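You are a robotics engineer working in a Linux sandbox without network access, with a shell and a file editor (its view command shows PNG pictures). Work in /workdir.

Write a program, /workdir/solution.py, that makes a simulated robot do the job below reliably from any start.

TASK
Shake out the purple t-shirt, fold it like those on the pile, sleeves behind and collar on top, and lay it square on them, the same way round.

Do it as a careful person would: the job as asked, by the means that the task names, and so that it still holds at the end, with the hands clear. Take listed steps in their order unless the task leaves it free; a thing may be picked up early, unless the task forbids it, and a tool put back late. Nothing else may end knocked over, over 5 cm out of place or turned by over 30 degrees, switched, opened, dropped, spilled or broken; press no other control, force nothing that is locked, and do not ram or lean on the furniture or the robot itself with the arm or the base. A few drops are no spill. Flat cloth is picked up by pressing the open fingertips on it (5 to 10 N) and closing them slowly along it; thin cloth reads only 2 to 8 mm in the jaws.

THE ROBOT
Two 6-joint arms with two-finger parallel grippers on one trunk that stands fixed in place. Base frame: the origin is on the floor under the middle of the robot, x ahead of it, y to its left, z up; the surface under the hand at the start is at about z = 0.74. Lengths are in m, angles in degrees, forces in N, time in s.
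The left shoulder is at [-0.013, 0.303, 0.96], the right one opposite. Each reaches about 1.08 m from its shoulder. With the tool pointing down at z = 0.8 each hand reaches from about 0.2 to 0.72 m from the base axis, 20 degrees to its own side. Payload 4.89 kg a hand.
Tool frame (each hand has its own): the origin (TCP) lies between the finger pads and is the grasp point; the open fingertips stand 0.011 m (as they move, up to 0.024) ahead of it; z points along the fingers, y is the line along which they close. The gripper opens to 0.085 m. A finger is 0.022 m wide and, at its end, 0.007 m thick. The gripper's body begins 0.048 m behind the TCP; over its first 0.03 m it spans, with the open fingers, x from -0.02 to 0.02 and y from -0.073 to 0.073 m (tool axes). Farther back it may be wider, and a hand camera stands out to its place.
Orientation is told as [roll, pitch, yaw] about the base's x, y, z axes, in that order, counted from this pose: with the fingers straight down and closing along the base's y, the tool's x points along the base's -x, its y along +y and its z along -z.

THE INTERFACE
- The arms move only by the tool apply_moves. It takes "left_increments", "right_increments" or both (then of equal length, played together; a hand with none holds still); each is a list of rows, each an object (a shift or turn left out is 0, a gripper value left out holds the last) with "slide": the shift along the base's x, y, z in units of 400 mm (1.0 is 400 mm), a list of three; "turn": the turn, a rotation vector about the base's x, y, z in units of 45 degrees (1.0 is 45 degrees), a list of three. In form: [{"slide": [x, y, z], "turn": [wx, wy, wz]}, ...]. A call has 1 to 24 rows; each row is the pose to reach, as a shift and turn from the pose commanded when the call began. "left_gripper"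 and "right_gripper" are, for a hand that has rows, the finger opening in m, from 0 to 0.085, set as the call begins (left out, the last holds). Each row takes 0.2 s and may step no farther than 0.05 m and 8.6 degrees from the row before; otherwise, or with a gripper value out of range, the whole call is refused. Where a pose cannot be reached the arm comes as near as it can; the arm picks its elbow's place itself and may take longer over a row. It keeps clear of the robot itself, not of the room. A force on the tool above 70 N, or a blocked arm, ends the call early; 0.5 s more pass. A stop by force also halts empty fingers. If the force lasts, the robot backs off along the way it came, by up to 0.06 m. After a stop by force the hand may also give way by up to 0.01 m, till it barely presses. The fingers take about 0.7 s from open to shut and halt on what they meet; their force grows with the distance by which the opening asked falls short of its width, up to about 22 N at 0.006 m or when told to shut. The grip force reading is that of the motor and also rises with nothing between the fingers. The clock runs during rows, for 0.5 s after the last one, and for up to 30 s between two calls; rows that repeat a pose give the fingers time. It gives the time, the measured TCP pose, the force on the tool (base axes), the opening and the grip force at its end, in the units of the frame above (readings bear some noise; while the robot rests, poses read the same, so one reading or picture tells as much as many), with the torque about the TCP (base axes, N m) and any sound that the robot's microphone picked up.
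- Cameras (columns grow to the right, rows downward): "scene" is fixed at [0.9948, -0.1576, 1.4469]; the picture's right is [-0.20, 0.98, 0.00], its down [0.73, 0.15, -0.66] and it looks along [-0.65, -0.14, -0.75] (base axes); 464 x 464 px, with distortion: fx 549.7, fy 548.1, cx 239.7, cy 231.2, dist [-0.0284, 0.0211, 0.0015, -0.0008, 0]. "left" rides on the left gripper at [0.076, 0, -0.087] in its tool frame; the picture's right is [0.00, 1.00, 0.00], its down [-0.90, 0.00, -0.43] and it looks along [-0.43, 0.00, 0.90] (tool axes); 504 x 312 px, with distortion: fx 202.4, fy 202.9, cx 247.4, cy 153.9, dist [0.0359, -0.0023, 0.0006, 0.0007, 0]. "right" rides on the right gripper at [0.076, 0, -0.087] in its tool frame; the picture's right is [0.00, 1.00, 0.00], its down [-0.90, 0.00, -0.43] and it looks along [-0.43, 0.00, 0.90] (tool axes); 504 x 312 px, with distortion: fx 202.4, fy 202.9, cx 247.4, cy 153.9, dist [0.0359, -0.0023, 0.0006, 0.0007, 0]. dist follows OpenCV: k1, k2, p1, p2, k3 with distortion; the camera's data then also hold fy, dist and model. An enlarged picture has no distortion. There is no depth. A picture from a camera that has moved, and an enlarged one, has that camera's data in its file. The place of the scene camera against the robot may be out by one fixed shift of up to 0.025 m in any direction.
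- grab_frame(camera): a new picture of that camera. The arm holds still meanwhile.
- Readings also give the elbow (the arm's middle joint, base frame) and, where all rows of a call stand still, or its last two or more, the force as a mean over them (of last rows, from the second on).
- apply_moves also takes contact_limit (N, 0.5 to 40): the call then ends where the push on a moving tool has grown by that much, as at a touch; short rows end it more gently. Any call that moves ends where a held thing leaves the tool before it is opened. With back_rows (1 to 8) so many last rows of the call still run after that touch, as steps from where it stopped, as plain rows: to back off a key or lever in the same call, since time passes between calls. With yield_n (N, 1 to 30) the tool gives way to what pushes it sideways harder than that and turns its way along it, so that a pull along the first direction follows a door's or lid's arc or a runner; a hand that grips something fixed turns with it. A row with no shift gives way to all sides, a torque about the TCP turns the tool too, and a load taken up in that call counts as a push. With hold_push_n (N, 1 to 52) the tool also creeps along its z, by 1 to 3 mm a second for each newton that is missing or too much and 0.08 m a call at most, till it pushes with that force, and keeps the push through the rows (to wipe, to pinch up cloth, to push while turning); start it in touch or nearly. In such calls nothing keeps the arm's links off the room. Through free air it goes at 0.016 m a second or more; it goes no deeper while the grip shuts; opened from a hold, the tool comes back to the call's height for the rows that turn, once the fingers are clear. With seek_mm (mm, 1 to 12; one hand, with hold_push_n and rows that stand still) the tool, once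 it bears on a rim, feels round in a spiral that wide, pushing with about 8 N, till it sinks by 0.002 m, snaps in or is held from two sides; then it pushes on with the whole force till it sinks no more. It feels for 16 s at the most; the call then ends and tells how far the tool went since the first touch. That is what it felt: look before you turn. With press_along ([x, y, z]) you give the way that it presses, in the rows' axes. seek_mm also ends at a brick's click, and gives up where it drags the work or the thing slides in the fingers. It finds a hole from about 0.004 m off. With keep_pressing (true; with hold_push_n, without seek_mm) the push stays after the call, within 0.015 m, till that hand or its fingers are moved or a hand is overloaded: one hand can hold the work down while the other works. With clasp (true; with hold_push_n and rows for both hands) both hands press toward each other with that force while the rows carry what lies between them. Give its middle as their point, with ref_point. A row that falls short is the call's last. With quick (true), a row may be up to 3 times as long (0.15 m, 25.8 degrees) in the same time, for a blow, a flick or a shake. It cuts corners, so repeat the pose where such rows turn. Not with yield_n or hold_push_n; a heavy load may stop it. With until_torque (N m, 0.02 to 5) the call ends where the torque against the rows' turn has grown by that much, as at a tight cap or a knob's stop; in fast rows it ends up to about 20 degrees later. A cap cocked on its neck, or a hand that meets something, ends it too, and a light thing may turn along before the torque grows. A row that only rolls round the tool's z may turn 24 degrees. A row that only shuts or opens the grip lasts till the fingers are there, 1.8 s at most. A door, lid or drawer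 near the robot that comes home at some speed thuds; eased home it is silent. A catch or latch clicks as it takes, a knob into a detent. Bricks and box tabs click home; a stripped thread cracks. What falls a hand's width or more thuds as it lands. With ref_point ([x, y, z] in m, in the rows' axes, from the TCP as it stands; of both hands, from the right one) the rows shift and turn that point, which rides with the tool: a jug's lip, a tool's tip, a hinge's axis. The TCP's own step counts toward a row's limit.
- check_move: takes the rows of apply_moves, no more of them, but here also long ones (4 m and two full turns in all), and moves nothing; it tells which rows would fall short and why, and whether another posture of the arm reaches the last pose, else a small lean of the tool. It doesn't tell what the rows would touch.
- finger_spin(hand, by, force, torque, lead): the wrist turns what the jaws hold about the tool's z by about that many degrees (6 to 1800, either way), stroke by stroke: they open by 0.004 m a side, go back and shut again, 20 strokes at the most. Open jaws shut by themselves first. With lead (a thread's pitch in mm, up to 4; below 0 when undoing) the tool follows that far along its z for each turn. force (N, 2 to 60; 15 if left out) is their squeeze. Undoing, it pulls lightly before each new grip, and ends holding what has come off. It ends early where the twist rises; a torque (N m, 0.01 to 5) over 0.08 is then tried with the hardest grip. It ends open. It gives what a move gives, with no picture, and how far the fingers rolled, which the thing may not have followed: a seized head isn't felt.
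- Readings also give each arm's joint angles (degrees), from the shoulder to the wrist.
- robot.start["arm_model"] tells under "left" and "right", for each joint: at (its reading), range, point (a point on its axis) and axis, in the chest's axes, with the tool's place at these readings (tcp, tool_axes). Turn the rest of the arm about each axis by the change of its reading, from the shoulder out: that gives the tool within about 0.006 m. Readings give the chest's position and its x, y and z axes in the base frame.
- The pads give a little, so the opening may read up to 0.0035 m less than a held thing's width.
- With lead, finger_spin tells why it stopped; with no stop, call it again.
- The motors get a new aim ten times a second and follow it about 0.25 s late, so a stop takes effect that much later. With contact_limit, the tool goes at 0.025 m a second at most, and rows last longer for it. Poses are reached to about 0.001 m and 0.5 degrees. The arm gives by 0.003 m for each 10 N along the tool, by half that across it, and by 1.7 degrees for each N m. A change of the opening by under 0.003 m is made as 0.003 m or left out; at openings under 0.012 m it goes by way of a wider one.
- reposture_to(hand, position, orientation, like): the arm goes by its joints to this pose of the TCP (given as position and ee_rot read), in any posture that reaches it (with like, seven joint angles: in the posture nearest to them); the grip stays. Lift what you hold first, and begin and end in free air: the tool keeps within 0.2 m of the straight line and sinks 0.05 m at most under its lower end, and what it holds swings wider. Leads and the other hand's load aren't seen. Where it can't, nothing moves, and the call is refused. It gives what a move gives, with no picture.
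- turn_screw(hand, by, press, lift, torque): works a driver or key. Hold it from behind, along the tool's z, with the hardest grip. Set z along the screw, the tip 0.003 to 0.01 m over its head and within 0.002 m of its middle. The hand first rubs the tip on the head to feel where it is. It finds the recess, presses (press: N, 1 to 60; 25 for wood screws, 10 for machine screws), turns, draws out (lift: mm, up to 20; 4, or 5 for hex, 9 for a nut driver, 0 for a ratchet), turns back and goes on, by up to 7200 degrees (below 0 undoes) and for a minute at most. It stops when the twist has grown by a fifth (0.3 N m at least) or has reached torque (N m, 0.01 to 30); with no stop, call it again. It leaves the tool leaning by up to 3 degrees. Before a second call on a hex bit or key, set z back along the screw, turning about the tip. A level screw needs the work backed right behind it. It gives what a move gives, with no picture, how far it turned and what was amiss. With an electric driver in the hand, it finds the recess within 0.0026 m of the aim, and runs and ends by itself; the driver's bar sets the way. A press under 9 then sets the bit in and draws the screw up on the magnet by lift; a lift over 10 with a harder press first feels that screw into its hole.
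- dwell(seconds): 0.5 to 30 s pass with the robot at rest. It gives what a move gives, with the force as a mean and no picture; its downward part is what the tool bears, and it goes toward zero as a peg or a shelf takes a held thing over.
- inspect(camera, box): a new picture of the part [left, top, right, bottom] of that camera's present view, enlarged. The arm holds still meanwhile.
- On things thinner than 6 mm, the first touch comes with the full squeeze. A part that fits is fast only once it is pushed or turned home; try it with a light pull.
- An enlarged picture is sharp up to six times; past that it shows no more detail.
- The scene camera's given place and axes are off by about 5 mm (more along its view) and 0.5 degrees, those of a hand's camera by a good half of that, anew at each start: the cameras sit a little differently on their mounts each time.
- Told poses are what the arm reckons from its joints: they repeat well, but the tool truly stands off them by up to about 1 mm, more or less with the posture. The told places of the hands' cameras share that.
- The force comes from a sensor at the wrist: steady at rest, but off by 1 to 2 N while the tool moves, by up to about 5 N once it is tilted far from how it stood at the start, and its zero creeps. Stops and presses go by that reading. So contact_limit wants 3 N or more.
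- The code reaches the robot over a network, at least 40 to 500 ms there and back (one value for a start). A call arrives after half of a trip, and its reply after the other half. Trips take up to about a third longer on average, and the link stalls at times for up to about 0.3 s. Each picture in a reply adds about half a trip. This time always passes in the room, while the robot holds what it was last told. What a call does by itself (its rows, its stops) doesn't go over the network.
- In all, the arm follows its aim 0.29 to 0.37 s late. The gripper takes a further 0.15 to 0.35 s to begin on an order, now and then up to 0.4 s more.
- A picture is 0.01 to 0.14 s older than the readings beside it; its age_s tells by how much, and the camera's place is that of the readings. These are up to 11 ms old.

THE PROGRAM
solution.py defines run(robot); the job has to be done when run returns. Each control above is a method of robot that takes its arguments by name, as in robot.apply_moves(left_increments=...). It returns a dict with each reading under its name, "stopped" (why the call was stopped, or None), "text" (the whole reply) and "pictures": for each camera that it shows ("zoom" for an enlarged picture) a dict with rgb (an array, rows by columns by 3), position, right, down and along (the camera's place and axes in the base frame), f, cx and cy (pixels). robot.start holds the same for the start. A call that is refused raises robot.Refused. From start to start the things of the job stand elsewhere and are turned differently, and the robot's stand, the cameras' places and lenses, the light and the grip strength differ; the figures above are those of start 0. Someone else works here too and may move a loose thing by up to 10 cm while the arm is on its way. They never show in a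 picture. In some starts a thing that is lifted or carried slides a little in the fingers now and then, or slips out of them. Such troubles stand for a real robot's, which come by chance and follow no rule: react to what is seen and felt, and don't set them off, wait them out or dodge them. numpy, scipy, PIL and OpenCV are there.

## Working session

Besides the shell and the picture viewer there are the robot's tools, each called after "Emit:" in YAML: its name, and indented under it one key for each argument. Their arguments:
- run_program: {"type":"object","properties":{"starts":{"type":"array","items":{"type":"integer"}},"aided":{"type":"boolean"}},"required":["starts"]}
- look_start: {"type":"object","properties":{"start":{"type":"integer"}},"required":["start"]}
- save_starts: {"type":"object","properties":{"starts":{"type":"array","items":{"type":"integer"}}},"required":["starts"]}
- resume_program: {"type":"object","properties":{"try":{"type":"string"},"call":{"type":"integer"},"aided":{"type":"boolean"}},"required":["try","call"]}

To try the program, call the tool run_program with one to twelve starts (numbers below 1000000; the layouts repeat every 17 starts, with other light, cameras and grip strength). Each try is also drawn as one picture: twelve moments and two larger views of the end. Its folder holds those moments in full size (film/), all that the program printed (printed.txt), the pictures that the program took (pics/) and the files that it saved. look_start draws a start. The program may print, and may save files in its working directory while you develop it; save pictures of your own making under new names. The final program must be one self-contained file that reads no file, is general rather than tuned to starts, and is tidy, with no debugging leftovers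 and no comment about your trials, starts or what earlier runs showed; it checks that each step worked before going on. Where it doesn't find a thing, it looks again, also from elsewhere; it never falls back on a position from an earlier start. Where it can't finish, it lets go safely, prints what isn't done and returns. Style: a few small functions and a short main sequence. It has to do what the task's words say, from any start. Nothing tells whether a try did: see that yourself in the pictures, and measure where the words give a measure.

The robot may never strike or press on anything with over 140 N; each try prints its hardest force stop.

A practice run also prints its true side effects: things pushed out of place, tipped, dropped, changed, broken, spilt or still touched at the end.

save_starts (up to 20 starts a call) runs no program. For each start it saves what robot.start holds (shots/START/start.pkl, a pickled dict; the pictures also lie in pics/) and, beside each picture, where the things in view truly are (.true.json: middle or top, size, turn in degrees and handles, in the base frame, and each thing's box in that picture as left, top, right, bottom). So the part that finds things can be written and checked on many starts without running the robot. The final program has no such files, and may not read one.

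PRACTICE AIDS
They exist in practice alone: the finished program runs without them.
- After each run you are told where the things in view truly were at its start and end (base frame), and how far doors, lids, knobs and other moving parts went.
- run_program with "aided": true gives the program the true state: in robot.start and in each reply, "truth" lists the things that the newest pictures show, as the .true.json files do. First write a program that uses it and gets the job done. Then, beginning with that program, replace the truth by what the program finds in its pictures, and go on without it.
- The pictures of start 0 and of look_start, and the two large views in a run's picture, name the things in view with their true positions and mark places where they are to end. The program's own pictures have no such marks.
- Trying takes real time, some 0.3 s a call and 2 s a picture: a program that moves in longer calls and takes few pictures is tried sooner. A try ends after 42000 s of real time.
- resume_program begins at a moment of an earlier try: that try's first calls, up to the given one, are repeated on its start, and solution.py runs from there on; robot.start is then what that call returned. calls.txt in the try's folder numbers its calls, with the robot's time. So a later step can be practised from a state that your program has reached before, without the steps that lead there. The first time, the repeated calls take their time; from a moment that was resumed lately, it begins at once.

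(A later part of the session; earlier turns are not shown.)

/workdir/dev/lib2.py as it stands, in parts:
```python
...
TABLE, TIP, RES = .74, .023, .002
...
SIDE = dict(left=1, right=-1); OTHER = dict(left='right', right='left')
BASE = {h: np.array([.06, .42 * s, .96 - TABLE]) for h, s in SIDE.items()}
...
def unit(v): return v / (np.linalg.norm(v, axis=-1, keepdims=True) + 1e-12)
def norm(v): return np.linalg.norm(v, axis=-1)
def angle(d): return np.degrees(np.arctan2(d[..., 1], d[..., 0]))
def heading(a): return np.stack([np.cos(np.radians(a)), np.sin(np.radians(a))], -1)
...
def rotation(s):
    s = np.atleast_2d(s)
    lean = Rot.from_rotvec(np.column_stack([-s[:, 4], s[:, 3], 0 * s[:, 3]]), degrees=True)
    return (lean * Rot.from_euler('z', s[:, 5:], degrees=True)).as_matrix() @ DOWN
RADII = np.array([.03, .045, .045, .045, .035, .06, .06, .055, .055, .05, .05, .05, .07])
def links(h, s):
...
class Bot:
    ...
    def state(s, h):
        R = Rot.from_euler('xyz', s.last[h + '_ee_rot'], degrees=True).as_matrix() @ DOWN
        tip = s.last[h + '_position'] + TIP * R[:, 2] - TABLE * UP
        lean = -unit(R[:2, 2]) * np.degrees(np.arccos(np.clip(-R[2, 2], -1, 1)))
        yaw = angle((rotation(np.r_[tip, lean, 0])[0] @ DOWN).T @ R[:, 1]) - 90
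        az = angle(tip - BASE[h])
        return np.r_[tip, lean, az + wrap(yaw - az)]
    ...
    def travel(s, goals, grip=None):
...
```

View /workdir/v/a.png

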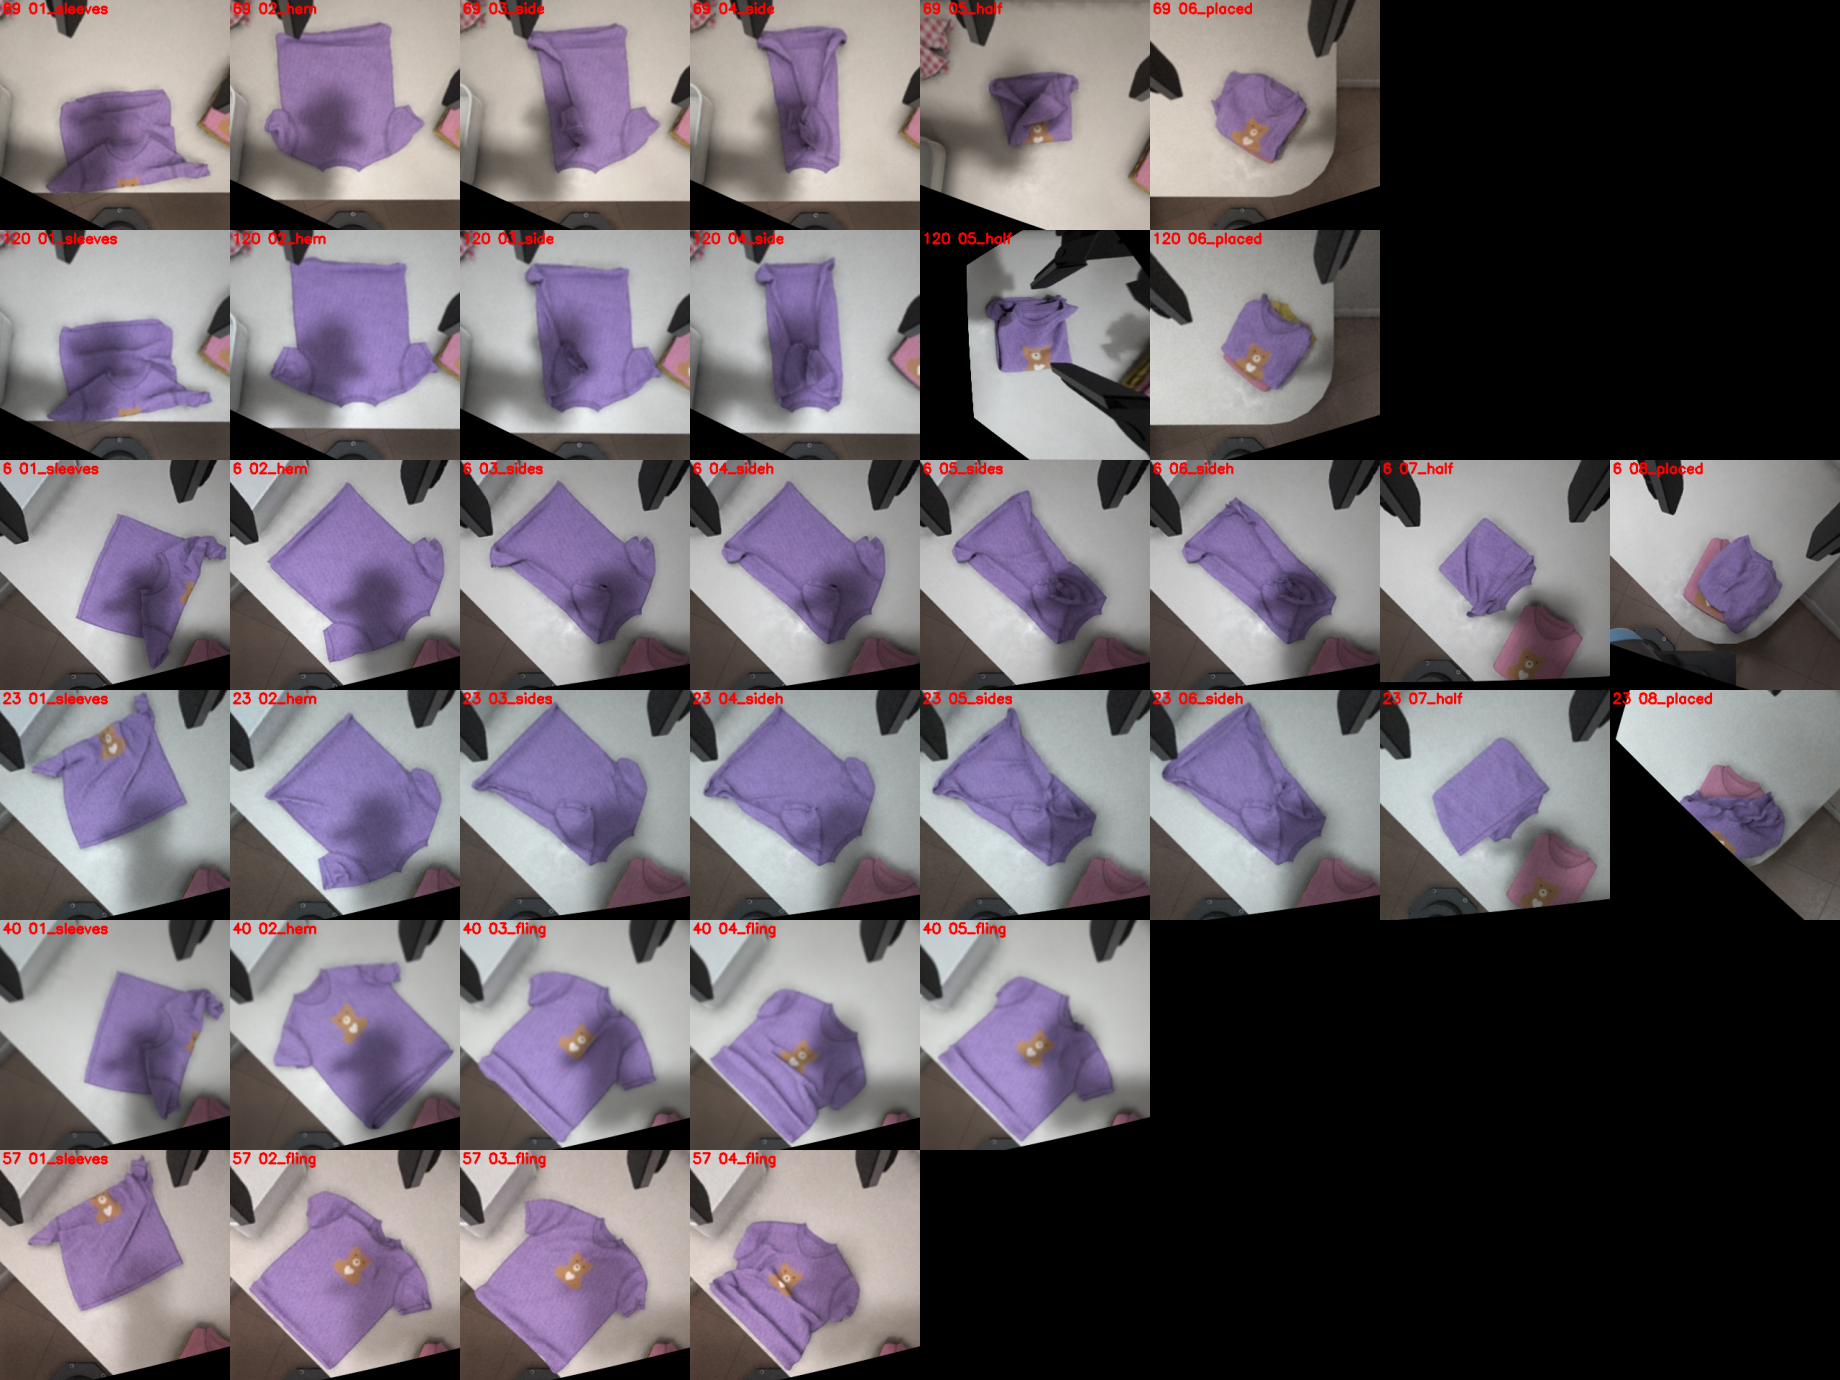

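```bash
cd /workdir; grep -E "^\[|SHORT|fold|strip|pack|trouble" runs/009_start120/log.txt | cut -c1-260; for s in 1 18 35 52 69 86 103 6 23 40 57; do echo == $s; grep -E "STOP|SHORT" runs/009_start$s/log.txt | cut -c1-150; grep pinched runs/009_start$s/log.txt | grep -oE "w0\.0(0[0-9]*)?( |$)" | tr -d '\n'; echo; done
```

```text
[pressed] t=4.6 r=53  | l [0.615 0.249 0.003] [  0   0 -60] Fz6.0 w0.0406 | r [0.719 0.066 0.002] [  0   0 -60] Fz5.5 w0.0406
[pinched] t=6.6 r=130  | l [0.615 0.249 0.004] [  0   0 -60] Fz5.3 w0.0031 | r [0.719 0.066 0.004] [  0   0 -60] Fz5.2 w0.0035
[half] t=10.2 r=269  | l [0.779 0.347 0.379] [  0   0 -90] Fz-0.4 w0.0031 | r [ 0.779 -0.128  0.377] [  0   0 -90] Fz-0.4 w0.0035
[carried] t=13.7 r=411  | l [0.502 0.349 0.015] [  0   0 -90] Fz0.4 w0.0031 | r [ 0.501 -0.128  0.015] [  0   0 -90] Fz0.4 w0.0035
[pressed] t=24.2 r=569  | l [0.698 0.25  0.001] [  0   0 -90] Fz5.1 w0.041 | r [ 0.697 -0.005  0.002] [ 0  0 90] Fz7.3 w0.0413
[pinched] t=26.5 r=639  | l [0.678 0.25  0.003] [  0   0 -90] Fz8.1 w0.0031 | r [ 0.677 -0.004  0.004] [ 0  0 90] Fz9.5 w0.0051
[half] t=30.1 r=737  | l [0.438 0.284 0.386] [  0   0 -90] Fz-0.8 w0.0031 | r [ 0.438 -0.015  0.386] [ 0  0 90] Fz-0.4 w0.0035
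[carried] t=34.4 r=883  | l [0.884 0.285 0.016] [  0   0 -90] Fz-0.4 w0.0031 | r [ 0.885 -0.015  0.016] [ 0 -6 90] Fz-0.5 w0.0035
   fold h -1 0.138 0.061
   fold s -1 0.214 0.292
[pressed] t=47.1 r=1047  | l [0.839 0.268 0.002] [6 1 5] Fz4.6 w0.041 | r [0.604 0.322 0.004] [-13  -1   5] Fz3.9 w0.041
[pinched] t=48.6 r=1097  | l [0.841 0.248 0.004] [6 1 5] Fz7.0 w0.0035 | r [0.606 0.303 0.005] [-13  -1   5] Fz8.6 w0.0062
[carried] t=52.7 r=1243  | l [0.846 0.207 0.021] [  4 -39   5] Fz-1.3 w0.0031 | r [0.622 0.11  0.028] [  4 -45   5] Fz0.4 w0.0031
   fold h 1 0.15 0.059
   fold s 1 0.212 0.319
   plan trouble 0.017
[pressed] t=63.8 r=1440  | l [ 0.869 -0.018  0.002] [-7 -1  6] Fz4.4 w0.0406 | r [ 0.617 -0.104  0.004] [-13  -1   6] Fz3.7 w0.0398
[pinched] t=65.9 r=1512  | l [0.868 0.001 0.004] [-7 -1  6] Fz6.5 w0.0031 | r [ 0.616 -0.084  0.005] [-13  -1   6] Fz7.0 w0.0043
[carried] t=69.9 r=1625  | l [0.86  0.066 0.022] [-4 39  5] Fz2.3 w0.0031 | r [0.595 0.105 0.03 ] [-10  38   5] Fz-0.2 w0.0039
   strip 0.193 0.402
[pressed] t=80.3 r=1741  | l [0.532 0.174 0.003] [  0   0 -86] Fz5.0 w0.041 | r [0.535 0.032 0.004] [ 0 -7 94] Fz6.4 w0.0406
[pinched] t=81.7 r=1779  | l [0.552 0.175 0.005] [  0   0 -86] Fz12.0 w0.0031 | r [0.554 0.034 0.006] [ 0 -7 95] Fz12.1 w0.0023
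[half] t=84.2 r=1845  | l [0.717 0.188 0.118] [ 20   1 -86] Fz-0.1 w0.0031 | r [0.727 0.046 0.118] [20 -5 94] Fz0.5 w0.002
[carried] t=86.8 r=1924  | l [0.884 0.2   0.042] [ 13   8 -86] Fz0.9 w0.0031 | r [0.902 0.059 0.042] [ -4 -27  94] Fz0.0 w0.002
   SHORT left [  0.733   0.155   0.41    4.652  -1.833 -21.502] [  0.891   0.207   0.122  12.306   7.688 -85.758] clock: 91.3
   SHORT right [ 0.44 -0.44  0.3   0.    0.    0.  ] [  0.785  -0.079   0.167  -3.204 -19.638  71.005] clock: 91.3
   package 0.214 0.199
[pressed] t=97.0 r=2057  | l [0.751 0.217 0.006] [ -1   0 -88] Fz10.4 w0.041 | r [0.756 0.048 0.006] [-1  0 92] Fz9.1 w0.041
[pinched] t=98.7 r=2126  | l [0.77  0.218 0.008] [ -1   0 -88] Fz14.1 w0.0062 | r [0.775 0.049 0.008] [ 0  0 92] Fz14.8 w0.0059
[half] t=104.2 r=2319  | l [ 0.827 -0.254  0.229] [ -30   24 -130] Fz1.6 w0.0055 | r [ 0.718 -0.384  0.229] [ 1  0 50] Fz-0.2 w0.0055
[carried] t=107.9 r=2456  | l [ 0.685 -0.135  0.074] [ -30   25 -130] Fz1.5 w0.0055 | r [ 0.575 -0.266  0.075] [-25  21  50] Fz-0.8 w0.0051
== 1
[STOP] t=114.9 r=2098 stopped in row 3 (left hand): the held thing left the tool; the commanded pose i | l [0.577 0.189 0.068] [  7   0 -89] Fz0.1 w0.
   SHORT left [  0.702   0.191   0.153  19.496   0.375 -88.898] [  0.577   0.189   0.068   7.001   0.01  -89.094] clock: 114.9
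   SHORT right [  0.704   0.07    0.153  19.746 -12.623  91.102] [ 0.586  0.067  0.067 13.268 -5.997 91.118] clock: 114.9
   SHORT right [  0.707  -0.338   0.075 -15.639 -51.268 149.   ] [  0.714  -0.327   0.083 -11.578 -48.349 148.579] clock: 139.5
   SHORT left [  0.565  -0.277   0.149 -22.234 -24.416 -30.891] [  0.564  -0.276   0.108 -22.226 -24.291 -30.997] clock: 141.5
   SHORT right [  0.707  -0.357   0.149 -11.578 -48.349 148.579] [  0.714  -0.334   0.09  -12.23  -47.908 148.188] clock: 141.5
w0.0033 w0.0041w0.0033 w0.003w0.0033 w0.0022 w0.0037 w0.0044 w0.0 w0.0041w0.0067 w0.0078
== 18
   SHORT left [  0.567  -0.282   0.149 -22.251 -24.51  -31.015] [  0.566  -0.281   0.109 -22.269 -24.604 -31.138] clock: 151.6
   SHORT right [  0.7    -0.365   0.144  -3.7   -43.345 148.448] [  0.702  -0.343   0.082  -3.905 -43.058 148.001] clock: 151.6
w0.0039 w0.0044w0.0032 w0.0032w0.0053 w0.0032 w0.0032 w0.0028 w0.0023 w0.0032w0.0021 w0.0037
== 35
w0.0035 w0.0035w0.0061 w0.0032w0.0051 w0.0035 w0.0056 w0.0051 w0.0024 w0.0045w0.0029
== 52
   SHORT right [ 0.788 -0.297  0.237  0.     0.    59.   ] [ 0.787 -0.298  0.228  0.274  0.068 59.   ] clock: 124.1
w0.004 w0.004w0.0032 w0.0032w0.0032 w0.0036 w0.0032 w0.0036 w0.0025 w0.0025w0.0061
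== 69
   SHORT left [  0.77    0.056   0.082 -38.853  -3.379   4.97 ] [  0.77    0.057   0.13  -38.969  -3.204   4.7  ] clock: 99.2
   SHORT right [  0.897   0.067   0.077 -12.951  -1.126   4.97 ] [  0.894   0.064   0.131 -12.852  -1.113   4.511] clock: 99.2
   SHORT right [  0.802  -0.159   0.247  12.243 -30.106 -31.   ] [  0.802  -0.158   0.237  12.977 -30.357 -30.424] clock: 110.1
w0.0037 w0.0037w0.0043 w0.0043w0.0031 w0.0037w0.0047 w0.0065w0.0 w0.0019w0.004 w0.0065
== 86
   SHORT right [ 0.742 -0.377  0.241  0.     0.    59.   ] [ 0.74  -0.378  0.233  0.378  0.239 58.799] clock: 145.0
w0.0032 w0.0038w0.0032 w0.0032w0.0038 w0.0038 w0.0026 w0.0026 w0.0038 w0.0038w0.0067 w0.0064
== 103
w0.0036 w0.0032w0.0029 w0.0032w0.004 w0.0029 w0.0032 w0.0047 w0.0036 w0.0058
== 6
   SHORT left [  0.337  -0.422   0.47   -9.192  27.577 -45.   ] [  0.346  -0.412   0.464  -8.905  25.838 -44.22 ] clock: 36.8
   SHORT right [  0.551  -0.635   0.47    0.      0.    -45.   ] [  0.562  -0.62    0.463   0.292  -0.418 -43.8  ] clock: 36.8
   SHORT left [  0.486  -0.358   0.042 -36.77  -18.385 -45.   ] [  0.492  -0.352   0.05  -34.732 -18.194 -44.947] clock: 113.9
[STOP] t=115.5 r=2365 stopped in row 3 (left hand): the arm was blocked (arm near the other arm); the  | l [ 0.493 -0.352  0.05 ] [-35 -18 -45] Fz1.7 
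   SHORT left [  0.47   -0.364   0.121 -34.732 -18.194 -44.947] [  0.493  -0.352   0.05  -34.77  -18.327 -44.837] clock: 115.5
   SHORT right [  0.606  -0.499   0.12  -22.189 -32.673 -44.91 ] [  0.621  -0.479   0.047 -22.189 -32.673 -44.91 ] clock: 115.5
   SHORT left [  0.249  -0.588   0.245  -8.895  35.677 -31.   ] [  0.319  -0.505   0.238  -7.711  22.825 -53.016] clock: 130.9
   SHORT right [  0.379  -0.666   0.245  -3.348  -5.572 -31.   ] [  0.403  -0.615   0.243  -3.687  -9.191 -52.979] clock: 130.9
   SHORT left [  0.349  -0.421   0.075  20.086  33.43  -31.   ] [  0.318  -0.507   0.236  -7.597  22.97  -52.029] clock: 132.9
   SHORT right [  0.479  -0.499   0.075  33.453  17.815 -31.   ] [  0.405  -0.615   0.231  -1.642  -7.703 -47.857] clock: 132.9
w0.004 w0.004w0.0028 w0.0032w0.0032w0.0032w0.004w0.0036w0.006 w0.0072w0.0036 w0.006
== 23
   SHORT left [  0.308  -0.3     0.4     0.      0.    -45.   ] [  0.343  -0.275   0.391  -0.054   0.217 -49.5  ] clock: 13.1
   SHORT right [  0.644  -0.637   0.4     0.      0.    -45.   ] [  0.641  -0.627   0.393   0.401  -0.315 -49.5  ] clock: 13.1
   SHORT left [  0.337  -0.422   0.47   -9.192  27.577 -45.   ] [  0.344  -0.413   0.463  -8.777  26.295 -45.925] clock: 33.6
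   SHORT left [  0.446  -0.296   0.12  -30.998 -23.832 -52.129] [  0.466  -0.28    0.042 -30.956 -23.886 -52.029] clock: 120.5
   SHORT right [  0.612  -0.512   0.12  -30.84  -23.709 -52.129] [  0.612  -0.513   0.073 -30.919 -23.771 -52.129] clock: 120.5
   SHORT left [  0.221  -0.623   0.333   1.148  52.392 -31.   ] [  0.279  -0.537   0.324  -1.18   36.52  -50.197] clock: 136.8
   SHORT right [  0.361  -0.707   0.333   0.      0.    -31.   ] [  0.377  -0.649   0.333   0.228  -4.273 -49.577] clock: 136.8
   SHORT left [  0.367  -0.38    0.075  20.086  33.43  -31.   ] [  0.278  -0.539   0.322  -1.314  36.809 -49.032] clock: 138.2
   SHORT right [  0.507  -0.464   0.075  27.882  21.162 -31.   ] [  0.382  -0.651   0.317   1.229  -0.883 -43.297] clock: 138.2
   SHORT left [  0.277  -0.516   0.394  -1.314  36.809 -49.032] [  0.277  -0.515   0.378  -1.395  36.743 -49.007] clock: 140.5
   SHORT left [0.44 0.44 0.3  0.   0.   0.  ] [  0.277  -0.515   0.378  -1.314  36.809 -49.032] clock: 142.1
   SHORT right [  0.304  -0.498   0.41    4.764  -1.518 -17.68 ] [  0.383  -0.652   0.39    1.304  -1.095 -43.399] clock: 142.1
w0.0043 w0.0043w0.0032 w0.0036w0.0048w0.0043w0.0029w0.0032w0.0024 w0.0032w0.0016 w0.0016
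== 40
   SHORT left [  0.774  -0.143   0.5   -18.385  18.385  45.   ] [  0.738  -0.111   0.468 -13.364  13.364  45.   ] clock: 95.8
   SHORT right [ 0.56  -0.356  0.5    0.     0.    45.   ] [ 0.536 -0.334  0.477 -0.141  0.    44.8  ] clock: 95.8
w0.0041 w0.0044w0.0031 w0.0031w0.0037 w0.0037w0.0048 w0.0048w0.0044 w0.0048
== 57
   SHORT left [  0.308  -0.3     0.4     0.      0.    -45.   ] [  0.343  -0.275   0.391   0.141  -0.011 -49.5  ] clock: 12.2
   SHORT right [  0.644  -0.637   0.4     0.      0.    -45.   ] [  0.641  -0.631   0.394   0.543  -0.452 -47.899] clock: 12.2
   SHORT left [   0.774   -0.143    0.5    -18.385   18.385 -135.   ] [   0.737   -0.146    0.466  -17.451   13.611 -124.766] clock: 32.8
   SHORT right [ 0.56  -0.356  0.5    0.     0.    45.   ] [ 0.565 -0.373  0.48   0.218 -0.048 51.1  ] clock: 32.8
w0.004 w0.0032w0.0028 w0.0032w0.004 w0.0032w0.004 w0.004
```

View /workdir/runs/009_start120/film.png

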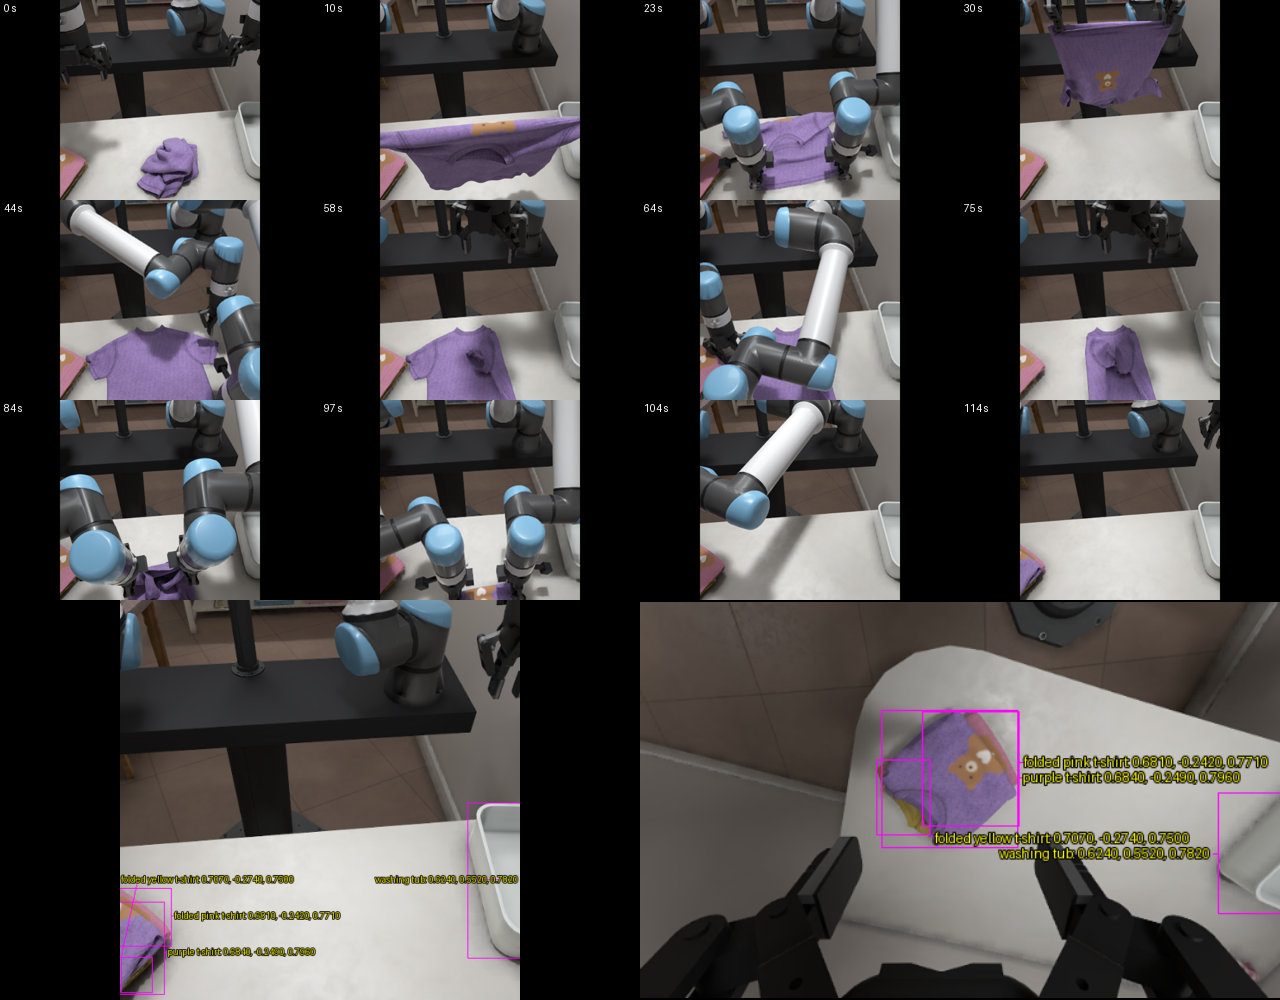

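```bash
cd /workdir; cat > dev/e6.py <<'E'
import pickle
def run(robot):
    b = Bot(robot); rng = np.random.default_rng(int(robot.start['pictures']['scene']['f'] * 1000 + robot.start['pictures']['scene']['position'][0] * 1e5))
    out = []
    b.travel({})
    S0 = {h: b.state(h) for h in SIDE}
    while len(out) < 250:
        kind = rng.random()
        c = np.array([rng.uniform(.25, .55), rng.uniform(-.7, -.35)]) if kind < .45 else np.array([rng.uniform(.3, .9), rng.uniform(-.45, .35)])
        d = heading(rng.uniform(-190, 10) if kind > .45 else rng.uniform(-100, -10)) * rng.uniform(.06, .17); z = rng.choice([.02, .08, .2, .45], p=[.35, .35, .2, .1])
        S = {}
        for h, s in SIDE.items():
            p = c - s * d; S[h] = np.r_[p, z, heading(rng.uniform(0, 360)) * rng.uniform(0, 55), angle(p - BASE[h][:2]) + rng.uniform(-140, 140)]
        L = {h: links(h, S[h]) for h in SIDE}
        if any(L[h][1][0] > .80 or L[h][2][0] < .18 for h in SIDE): continue
        gap = (norm(L['left'][0][0][:, None] - L['right'][0][0]) - RADII[:, None] - RADII).min()
        if not 0 < gap < .11: continue
        a = {}
        for h in SIDE:
            mid = S[h] + np.r_[s * 0, 0, 0, 0, 0, 0]; mid[:2] += SIDE[h] * -unit(d) * .08
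            P = np.array([S0[h], (S0[h] + mid) / 2, mid, S[h]]); R = rotation(P); T = P[:, :3] - TIP * R[:, :, 2]
            a[h + '_increments'] = [dict(slide=((p - T[0]) / .4).tolist(), turn=(Rot.from_matrix(r @ R[0].T).as_rotvec(degrees=True) / 45).tolist()) for p, r in zip(T[1:], R[1:])]
        try: r = robot.check_move(**a); txt = r['text']
        except robot.Refused as e: txt = 'REFUSED ' + str(e)
        out.append((S['left'], S['right'], gap, txt))
    pickle.dump(out, open('chk.pkl', 'wb'))
    for o in out[:3]: print(round(o[2], 3), o[3][:500])
E
cat dev/lib2.py dev/e6.py > solution.py; grep -A14 "SHORT left \[  0.249" runs/009_start6/log.txt | cut -c1-200 | head -12; grep -h "STOP" runs/009_start6/log.txt | cut -c1-200
```

```text
   SHORT left [  0.249  -0.588   0.245  -8.895  35.677 -31.   ] [  0.319  -0.505   0.238  -7.711  22.825 -53.016] clock: 130.9
left_position: [0.3161, -0.4963, 0.9987]
left_ee_rot: [-8.0, -22.8, -51.4]
left_ft_force: [1.5, 1.0, -1.1]
left_ft_torque: [-0.15, 0.14, -0.16]
left_gripper_width: 0.0032
left_grip_force: 34.5
left_joint angles: [65.7, 57.7, 0.0, 33.5, 115.1, 87.7, 13.1]
left_elbow: [0.201, 0.0902, 1.18
   SHORT right [  0.379  -0.666   0.245  -3.348  -5.572 -31.   ] [  0.403  -0.615   0.243  -3.687  -9.191 -52.979] clock: 130.9
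left_position: [0.3161, -0.4963, 0.9987]
left_ee_rot: [-8.0, -22.8, -51.4]
[STOP] t=115.5 r=2365 stopped in row 3 (left hand): the arm was blocked (arm near the other arm); the  | l [ 0.493 -0.352  0.05 ] [-35 -18 -45] Fz1.7 w0.0304 | r [ 0.621 -0.479  0.047] [-22 -33 -45] F
```

Emit:
run_program:
  starts: [6,23,40,57,1,18]
  aided: true

```text
start 6: the program ran to its end; ended at 35 s after 251 calls; force stops 0; side effects: none; picture: runs/010_start6/film.png
truly, at the start (base frame, m): purple t-shirt middle [0.696, -0.25, 0.772], its own corners (two of the hem, then the upper outer ends) [[0.636, -0.199, 0.741], [0.693, -0.243, 0.741], [0.661, -0.354, 0.741], [0.711, -0.158, 0.741]], the middle of its top edge [0.739, -0.327, 0.745], 20% lying open; folded pink t-shirt middle [0.38, -0.522, 0.771], turned -121.0 degrees; folded yellow t-shirt middle [0.384, -0.524, 0.75], turned -122.0 degrees
truly, at the end (base frame, m): purple t-shirt middle [0.696, -0.25, 0.772], its own corners (two of the hem, then the upper outer ends) [[0.636, -0.199, 0.741], [0.693, -0.243, 0.741], [0.661, -0.354, 0.741], [0.711, -0.158, 0.741]], the middle of its top edge [0.739, -0.327, 0.745], 20% lying open; folded pink t-shirt middle [0.38, -0.522, 0.771], turned -121.0 degrees; folded yellow t-shirt middle [0.384, -0.524, 0.75], turned -122.0 degrees
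0.062 left hand would fall short: row 2, 3 (row 2: the arm would meet the other arm; short by 0.166 m and 7.0 degrees; no clear posture reaches the last pose from here; it does with the tool turned by [-22.0, 11.0, -18.0] degrees about the base axes)
0.043 left hand would fall short: row 2, 3 (row 2: the arm would meet the other arm; short by 0.133 m and 15.0 degrees; another posture of the arm reaches the last pose)
right hand would fall short: row 3 (row 3: the arm would meet the other arm; short by 0.066 m and 0.0 degrees; another posture of the arm reaches the last pose)
0.073 every row is in reach

start 23: the program ran to its end; ended at 49 s after 251 calls; force stops 0; side effects: none; picture: runs/010_start23/film.png
truly, at the start (base frame, m): purple t-shirt middle [0.696, -0.25, 0.772], its own corners (two of the hem, then the upper outer ends) [[0.636, -0.199, 0.741], [0.693, -0.243, 0.741], [0.661, -0.354, 0.741], [0.711, -0.158, 0.741]], the middle of its top edge [0.739, -0.327, 0.745], 20% lying open; folded pink t-shirt middle [0.38, -0.522, 0.771], turned -121.0 degrees; folded yellow t-shirt middle [0.384, -0.524, 0.75], turned -122.0 degrees
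truly, at the end (base frame, m): purple t-shirt middle [0.696, -0.25, 0.772], its own corners (two of the hem, then the upper outer ends) [[0.636, -0.199, 0.741], [0.693, -0.243, 0.741], [0.661, -0.354, 0.741], [0.711, -0.158, 0.741]], the middle of its top edge [0.739, -0.327, 0.745], 20% lying open; folded pink t-shirt middle [0.38, -0.522, 0.771], turned -121.0 degrees; folded yellow t-shirt middle [0.384, -0.524, 0.75], turned -122.0 degrees
0.071 every row is in reach
0.035 left hand would fall short: row 2, 3 (row 2: joint 6 at its end (1 is at the shoulder); short by 0.076 m and 59.0 degrees; another posture of the arm reaches the last pose)
0.071 every row is in reach

start 40: the program ran to its end; ended at 33 s after 251 calls; force stops 0; side effects: none; picture: runs/010_start40/film.png
truly, at the start (base frame, m): purple t-shirt middle [0.696, -0.25, 0.772], its own corners (two of the hem, then the upper outer ends) [[0.636, -0.199, 0.741], [0.693, -0.243, 0.741], [0.661, -0.354, 0.741], [0.711, -0.158, 0.741]], the middle of its top edge [0.739, -0.327, 0.745], 20% lying open; folded pink t-shirt middle [0.38, -0.522, 0.771], turned -121.0 degrees; folded yellow t-shirt middle [0.384, -0.524, 0.75], turned -122.0 degrees
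truly, at the end (base frame, m): purple t-shirt middle [0.696, -0.25, 0.772], its own corners (two of the hem, then the upper outer ends) [[0.636, -0.199, 0.741], [0.693, -0.243, 0.741], [0.661, -0.354, 0.741], [0.711, -0.158, 0.741]], the middle of its top edge [0.739, -0.327, 0.745], 20% lying open; folded pink t-shirt middle [0.38, -0.522, 0.771], turned -121.0 degrees; folded yellow t-shirt middle [0.384, -0.524, 0.75], turned -122.0 degrees
0.053 every row is in reach
0.057 every row is in reach
0.03 every row is in reach

start 57: the program ran to its end; ended at 61 s after 251 calls; force stops 0; side effects: none; picture: runs/010_start57/film.png
truly, at the start (base frame, m): purple t-shirt middle [0.696, -0.25, 0.772], its own corners (two of the hem, then the upper outer ends) [[0.636, -0.199, 0.741], [0.693, -0.243, 0.741], [0.661, -0.354, 0.741], [0.711, -0.158, 0.741]], the middle of its top edge [0.739, -0.327, 0.745], 20% lying open; folded pink t-shirt middle [0.38, -0.522, 0.771], turned -121.0 degrees; folded yellow t-shirt middle [0.384, -0.524, 0.75], turned -122.0 degrees
truly, at the end (base frame, m): purple t-shirt middle [0.696, -0.25, 0.772], its own corners (two of the hem, then the upper outer ends) [[0.636, -0.199, 0.741], [0.693, -0.243, 0.741], [0.661, -0.354, 0.741], [0.711, -0.158, 0.741]], the middle of its top edge [0.739, -0.327, 0.745], 20% lying open; folded pink t-shirt middle [0.38, -0.522, 0.771], turned -121.0 degrees; folded yellow t-shirt middle [0.384, -0.524, 0.75], turned -122.0 degrees
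0.059 right hand would fall short: row 3 (row 3: the arm would meet the other arm; short by 0.072 m and 0.0 degrees; another posture of the arm reaches the last pose)
0.097 every row is in reach
0.004 left hand would fall short: row 2, 3 (row 2: joint 6 at its end (1 is at the shoulder); short by 0.05 m and 31.0 degrees; another posture of the arm reaches the last pose)

start 1: the program ran to its end; ended at 60 s after 251 calls; force stops 0; side effects: none; picture: runs/010_start1/film.png
truly, at the start (base frame, m): purple t-shirt middle [0.669, 0.165, 0.772], its own corners (two of the hem, then the upper outer ends) [[0.59, 0.159, 0.741], [0.662, 0.168, 0.741], [0.718, 0.066, 0.741], [0.614, 0.241, 0.741]], the middle of its top edge [0.753, 0.141, 0.745], 20% lying open; folded pink t-shirt middle [0.685, -0.235, 0.771], turned -121.0 degrees; washing tub middle [0.624, 0.552, 0.782], turned -97.0 degrees; folded yellow t-shirt middle [0.682, -0.236, 0.75], turned -122.0 degrees
truly, at the end (base frame, m): purple t-shirt middle [0.669, 0.165, 0.772], its own corners (two of the hem, then the upper outer ends) [[0.59, 0.159, 0.741], [0.662, 0.168, 0.741], [0.718, 0.066, 0.741], [0.614, 0.241, 0.741]], the middle of its top edge [0.753, 0.141, 0.745], 20% lying open; washing tub middle [0.624, 0.552, 0.782], turned -97.0 degrees; folded pink t-shirt middle [0.685, -0.235, 0.771], turned -121.0 degrees; folded yellow t-shirt middle [0.682, -0.236, 0.75], turned -122.0 degrees
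0.066 right hand would fall short: row 2 (row 2: joint 3 at its end (1 is at the shoulder); short by 0.028 m and 3.0 degrees; another posture of the arm reaches the last pose)
0.063 every row is in reach
0.108 right hand would fall short: row 2, 3 (row 2: joint 6 at its end (1 is at the shoulder); short by 0.011 m and 18.0 degrees; another posture of the arm reaches the last pose)

start 18: the program ran to its end; ended at 84 s after 251 calls; force stops 0; side effects: none; picture: runs/010_start18/film.png
truly, at the start (base frame, m): purple t-shirt middle [0.669, 0.165, 0.772], its own corners (two of the hem, then the upper outer ends) [[0.59, 0.159, 0.741], [0.662, 0.168, 0.741], [0.718, 0.066, 0.741], [0.614, 0.241, 0.741]], the middle of its top edge [0.753, 0.141, 0.745], 20% lying open; folded pink t-shirt middle [0.685, -0.235, 0.771], turned -121.0 degrees; washing tub middle [0.624, 0.552, 0.782], turned -97.0 degrees; folded yellow t-shirt middle [0.682, -0.236, 0.75], turned -122.0 degrees; gingham towel middle [1.001, 0.504, 0.761], its own corners [[0.99, 0.529, 0.741], [1.072, 0.379, 0.746], [0.933, 0.4, 0.741], [0.963, 0.668, 0.743]], 21% lying open
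truly, at the end (base frame, m): purple t-shirt middle [0.669, 0.165, 0.772], its own corners (two of the hem, then the upper outer ends) [[0.59, 0.159, 0.741], [0.662, 0.168, 0.741], [0.718, 0.066, 0.741], [0.614, 0.241, 0.741]], the middle of its top edge [0.753, 0.141, 0.745], 20% lying open; washing tub middle [0.624, 0.552, 0.782], turned -97.0 degrees; folded pink t-shirt middle [0.685, -0.235, 0.771], turned -121.0 degrees; folded yellow t-shirt middle [0.682, -0.236, 0.75], turned -122.0 degrees
0.009 every row is in reach
0.103 left hand would fall short: row 2, 3 (row 2: the arm would meet the other arm; short by 0.021 m and 5.0 degrees; another posture of the arm reaches the last pose)
right hand would fall short: row 3 (row 3: the arm would meet the other arm; short by 0.071 m and 0.0 degrees; another posture of the arm reaches the last pose)
0.08 left hand would fall short: row 2, 3 (row 2: the arm would meet the other arm; short by 0.147 m and 8.0 degrees; no clear posture reaches the last pose from here; it does with the tool turned by [-9.0, 25.0, 14.0] degrees about the base axes)
right hand would fall short: row 3 (row 3: the arm would meet the other arm; short by 0.08 m and 0.0 degrees; another posture of the arm reaches the last pose)
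```

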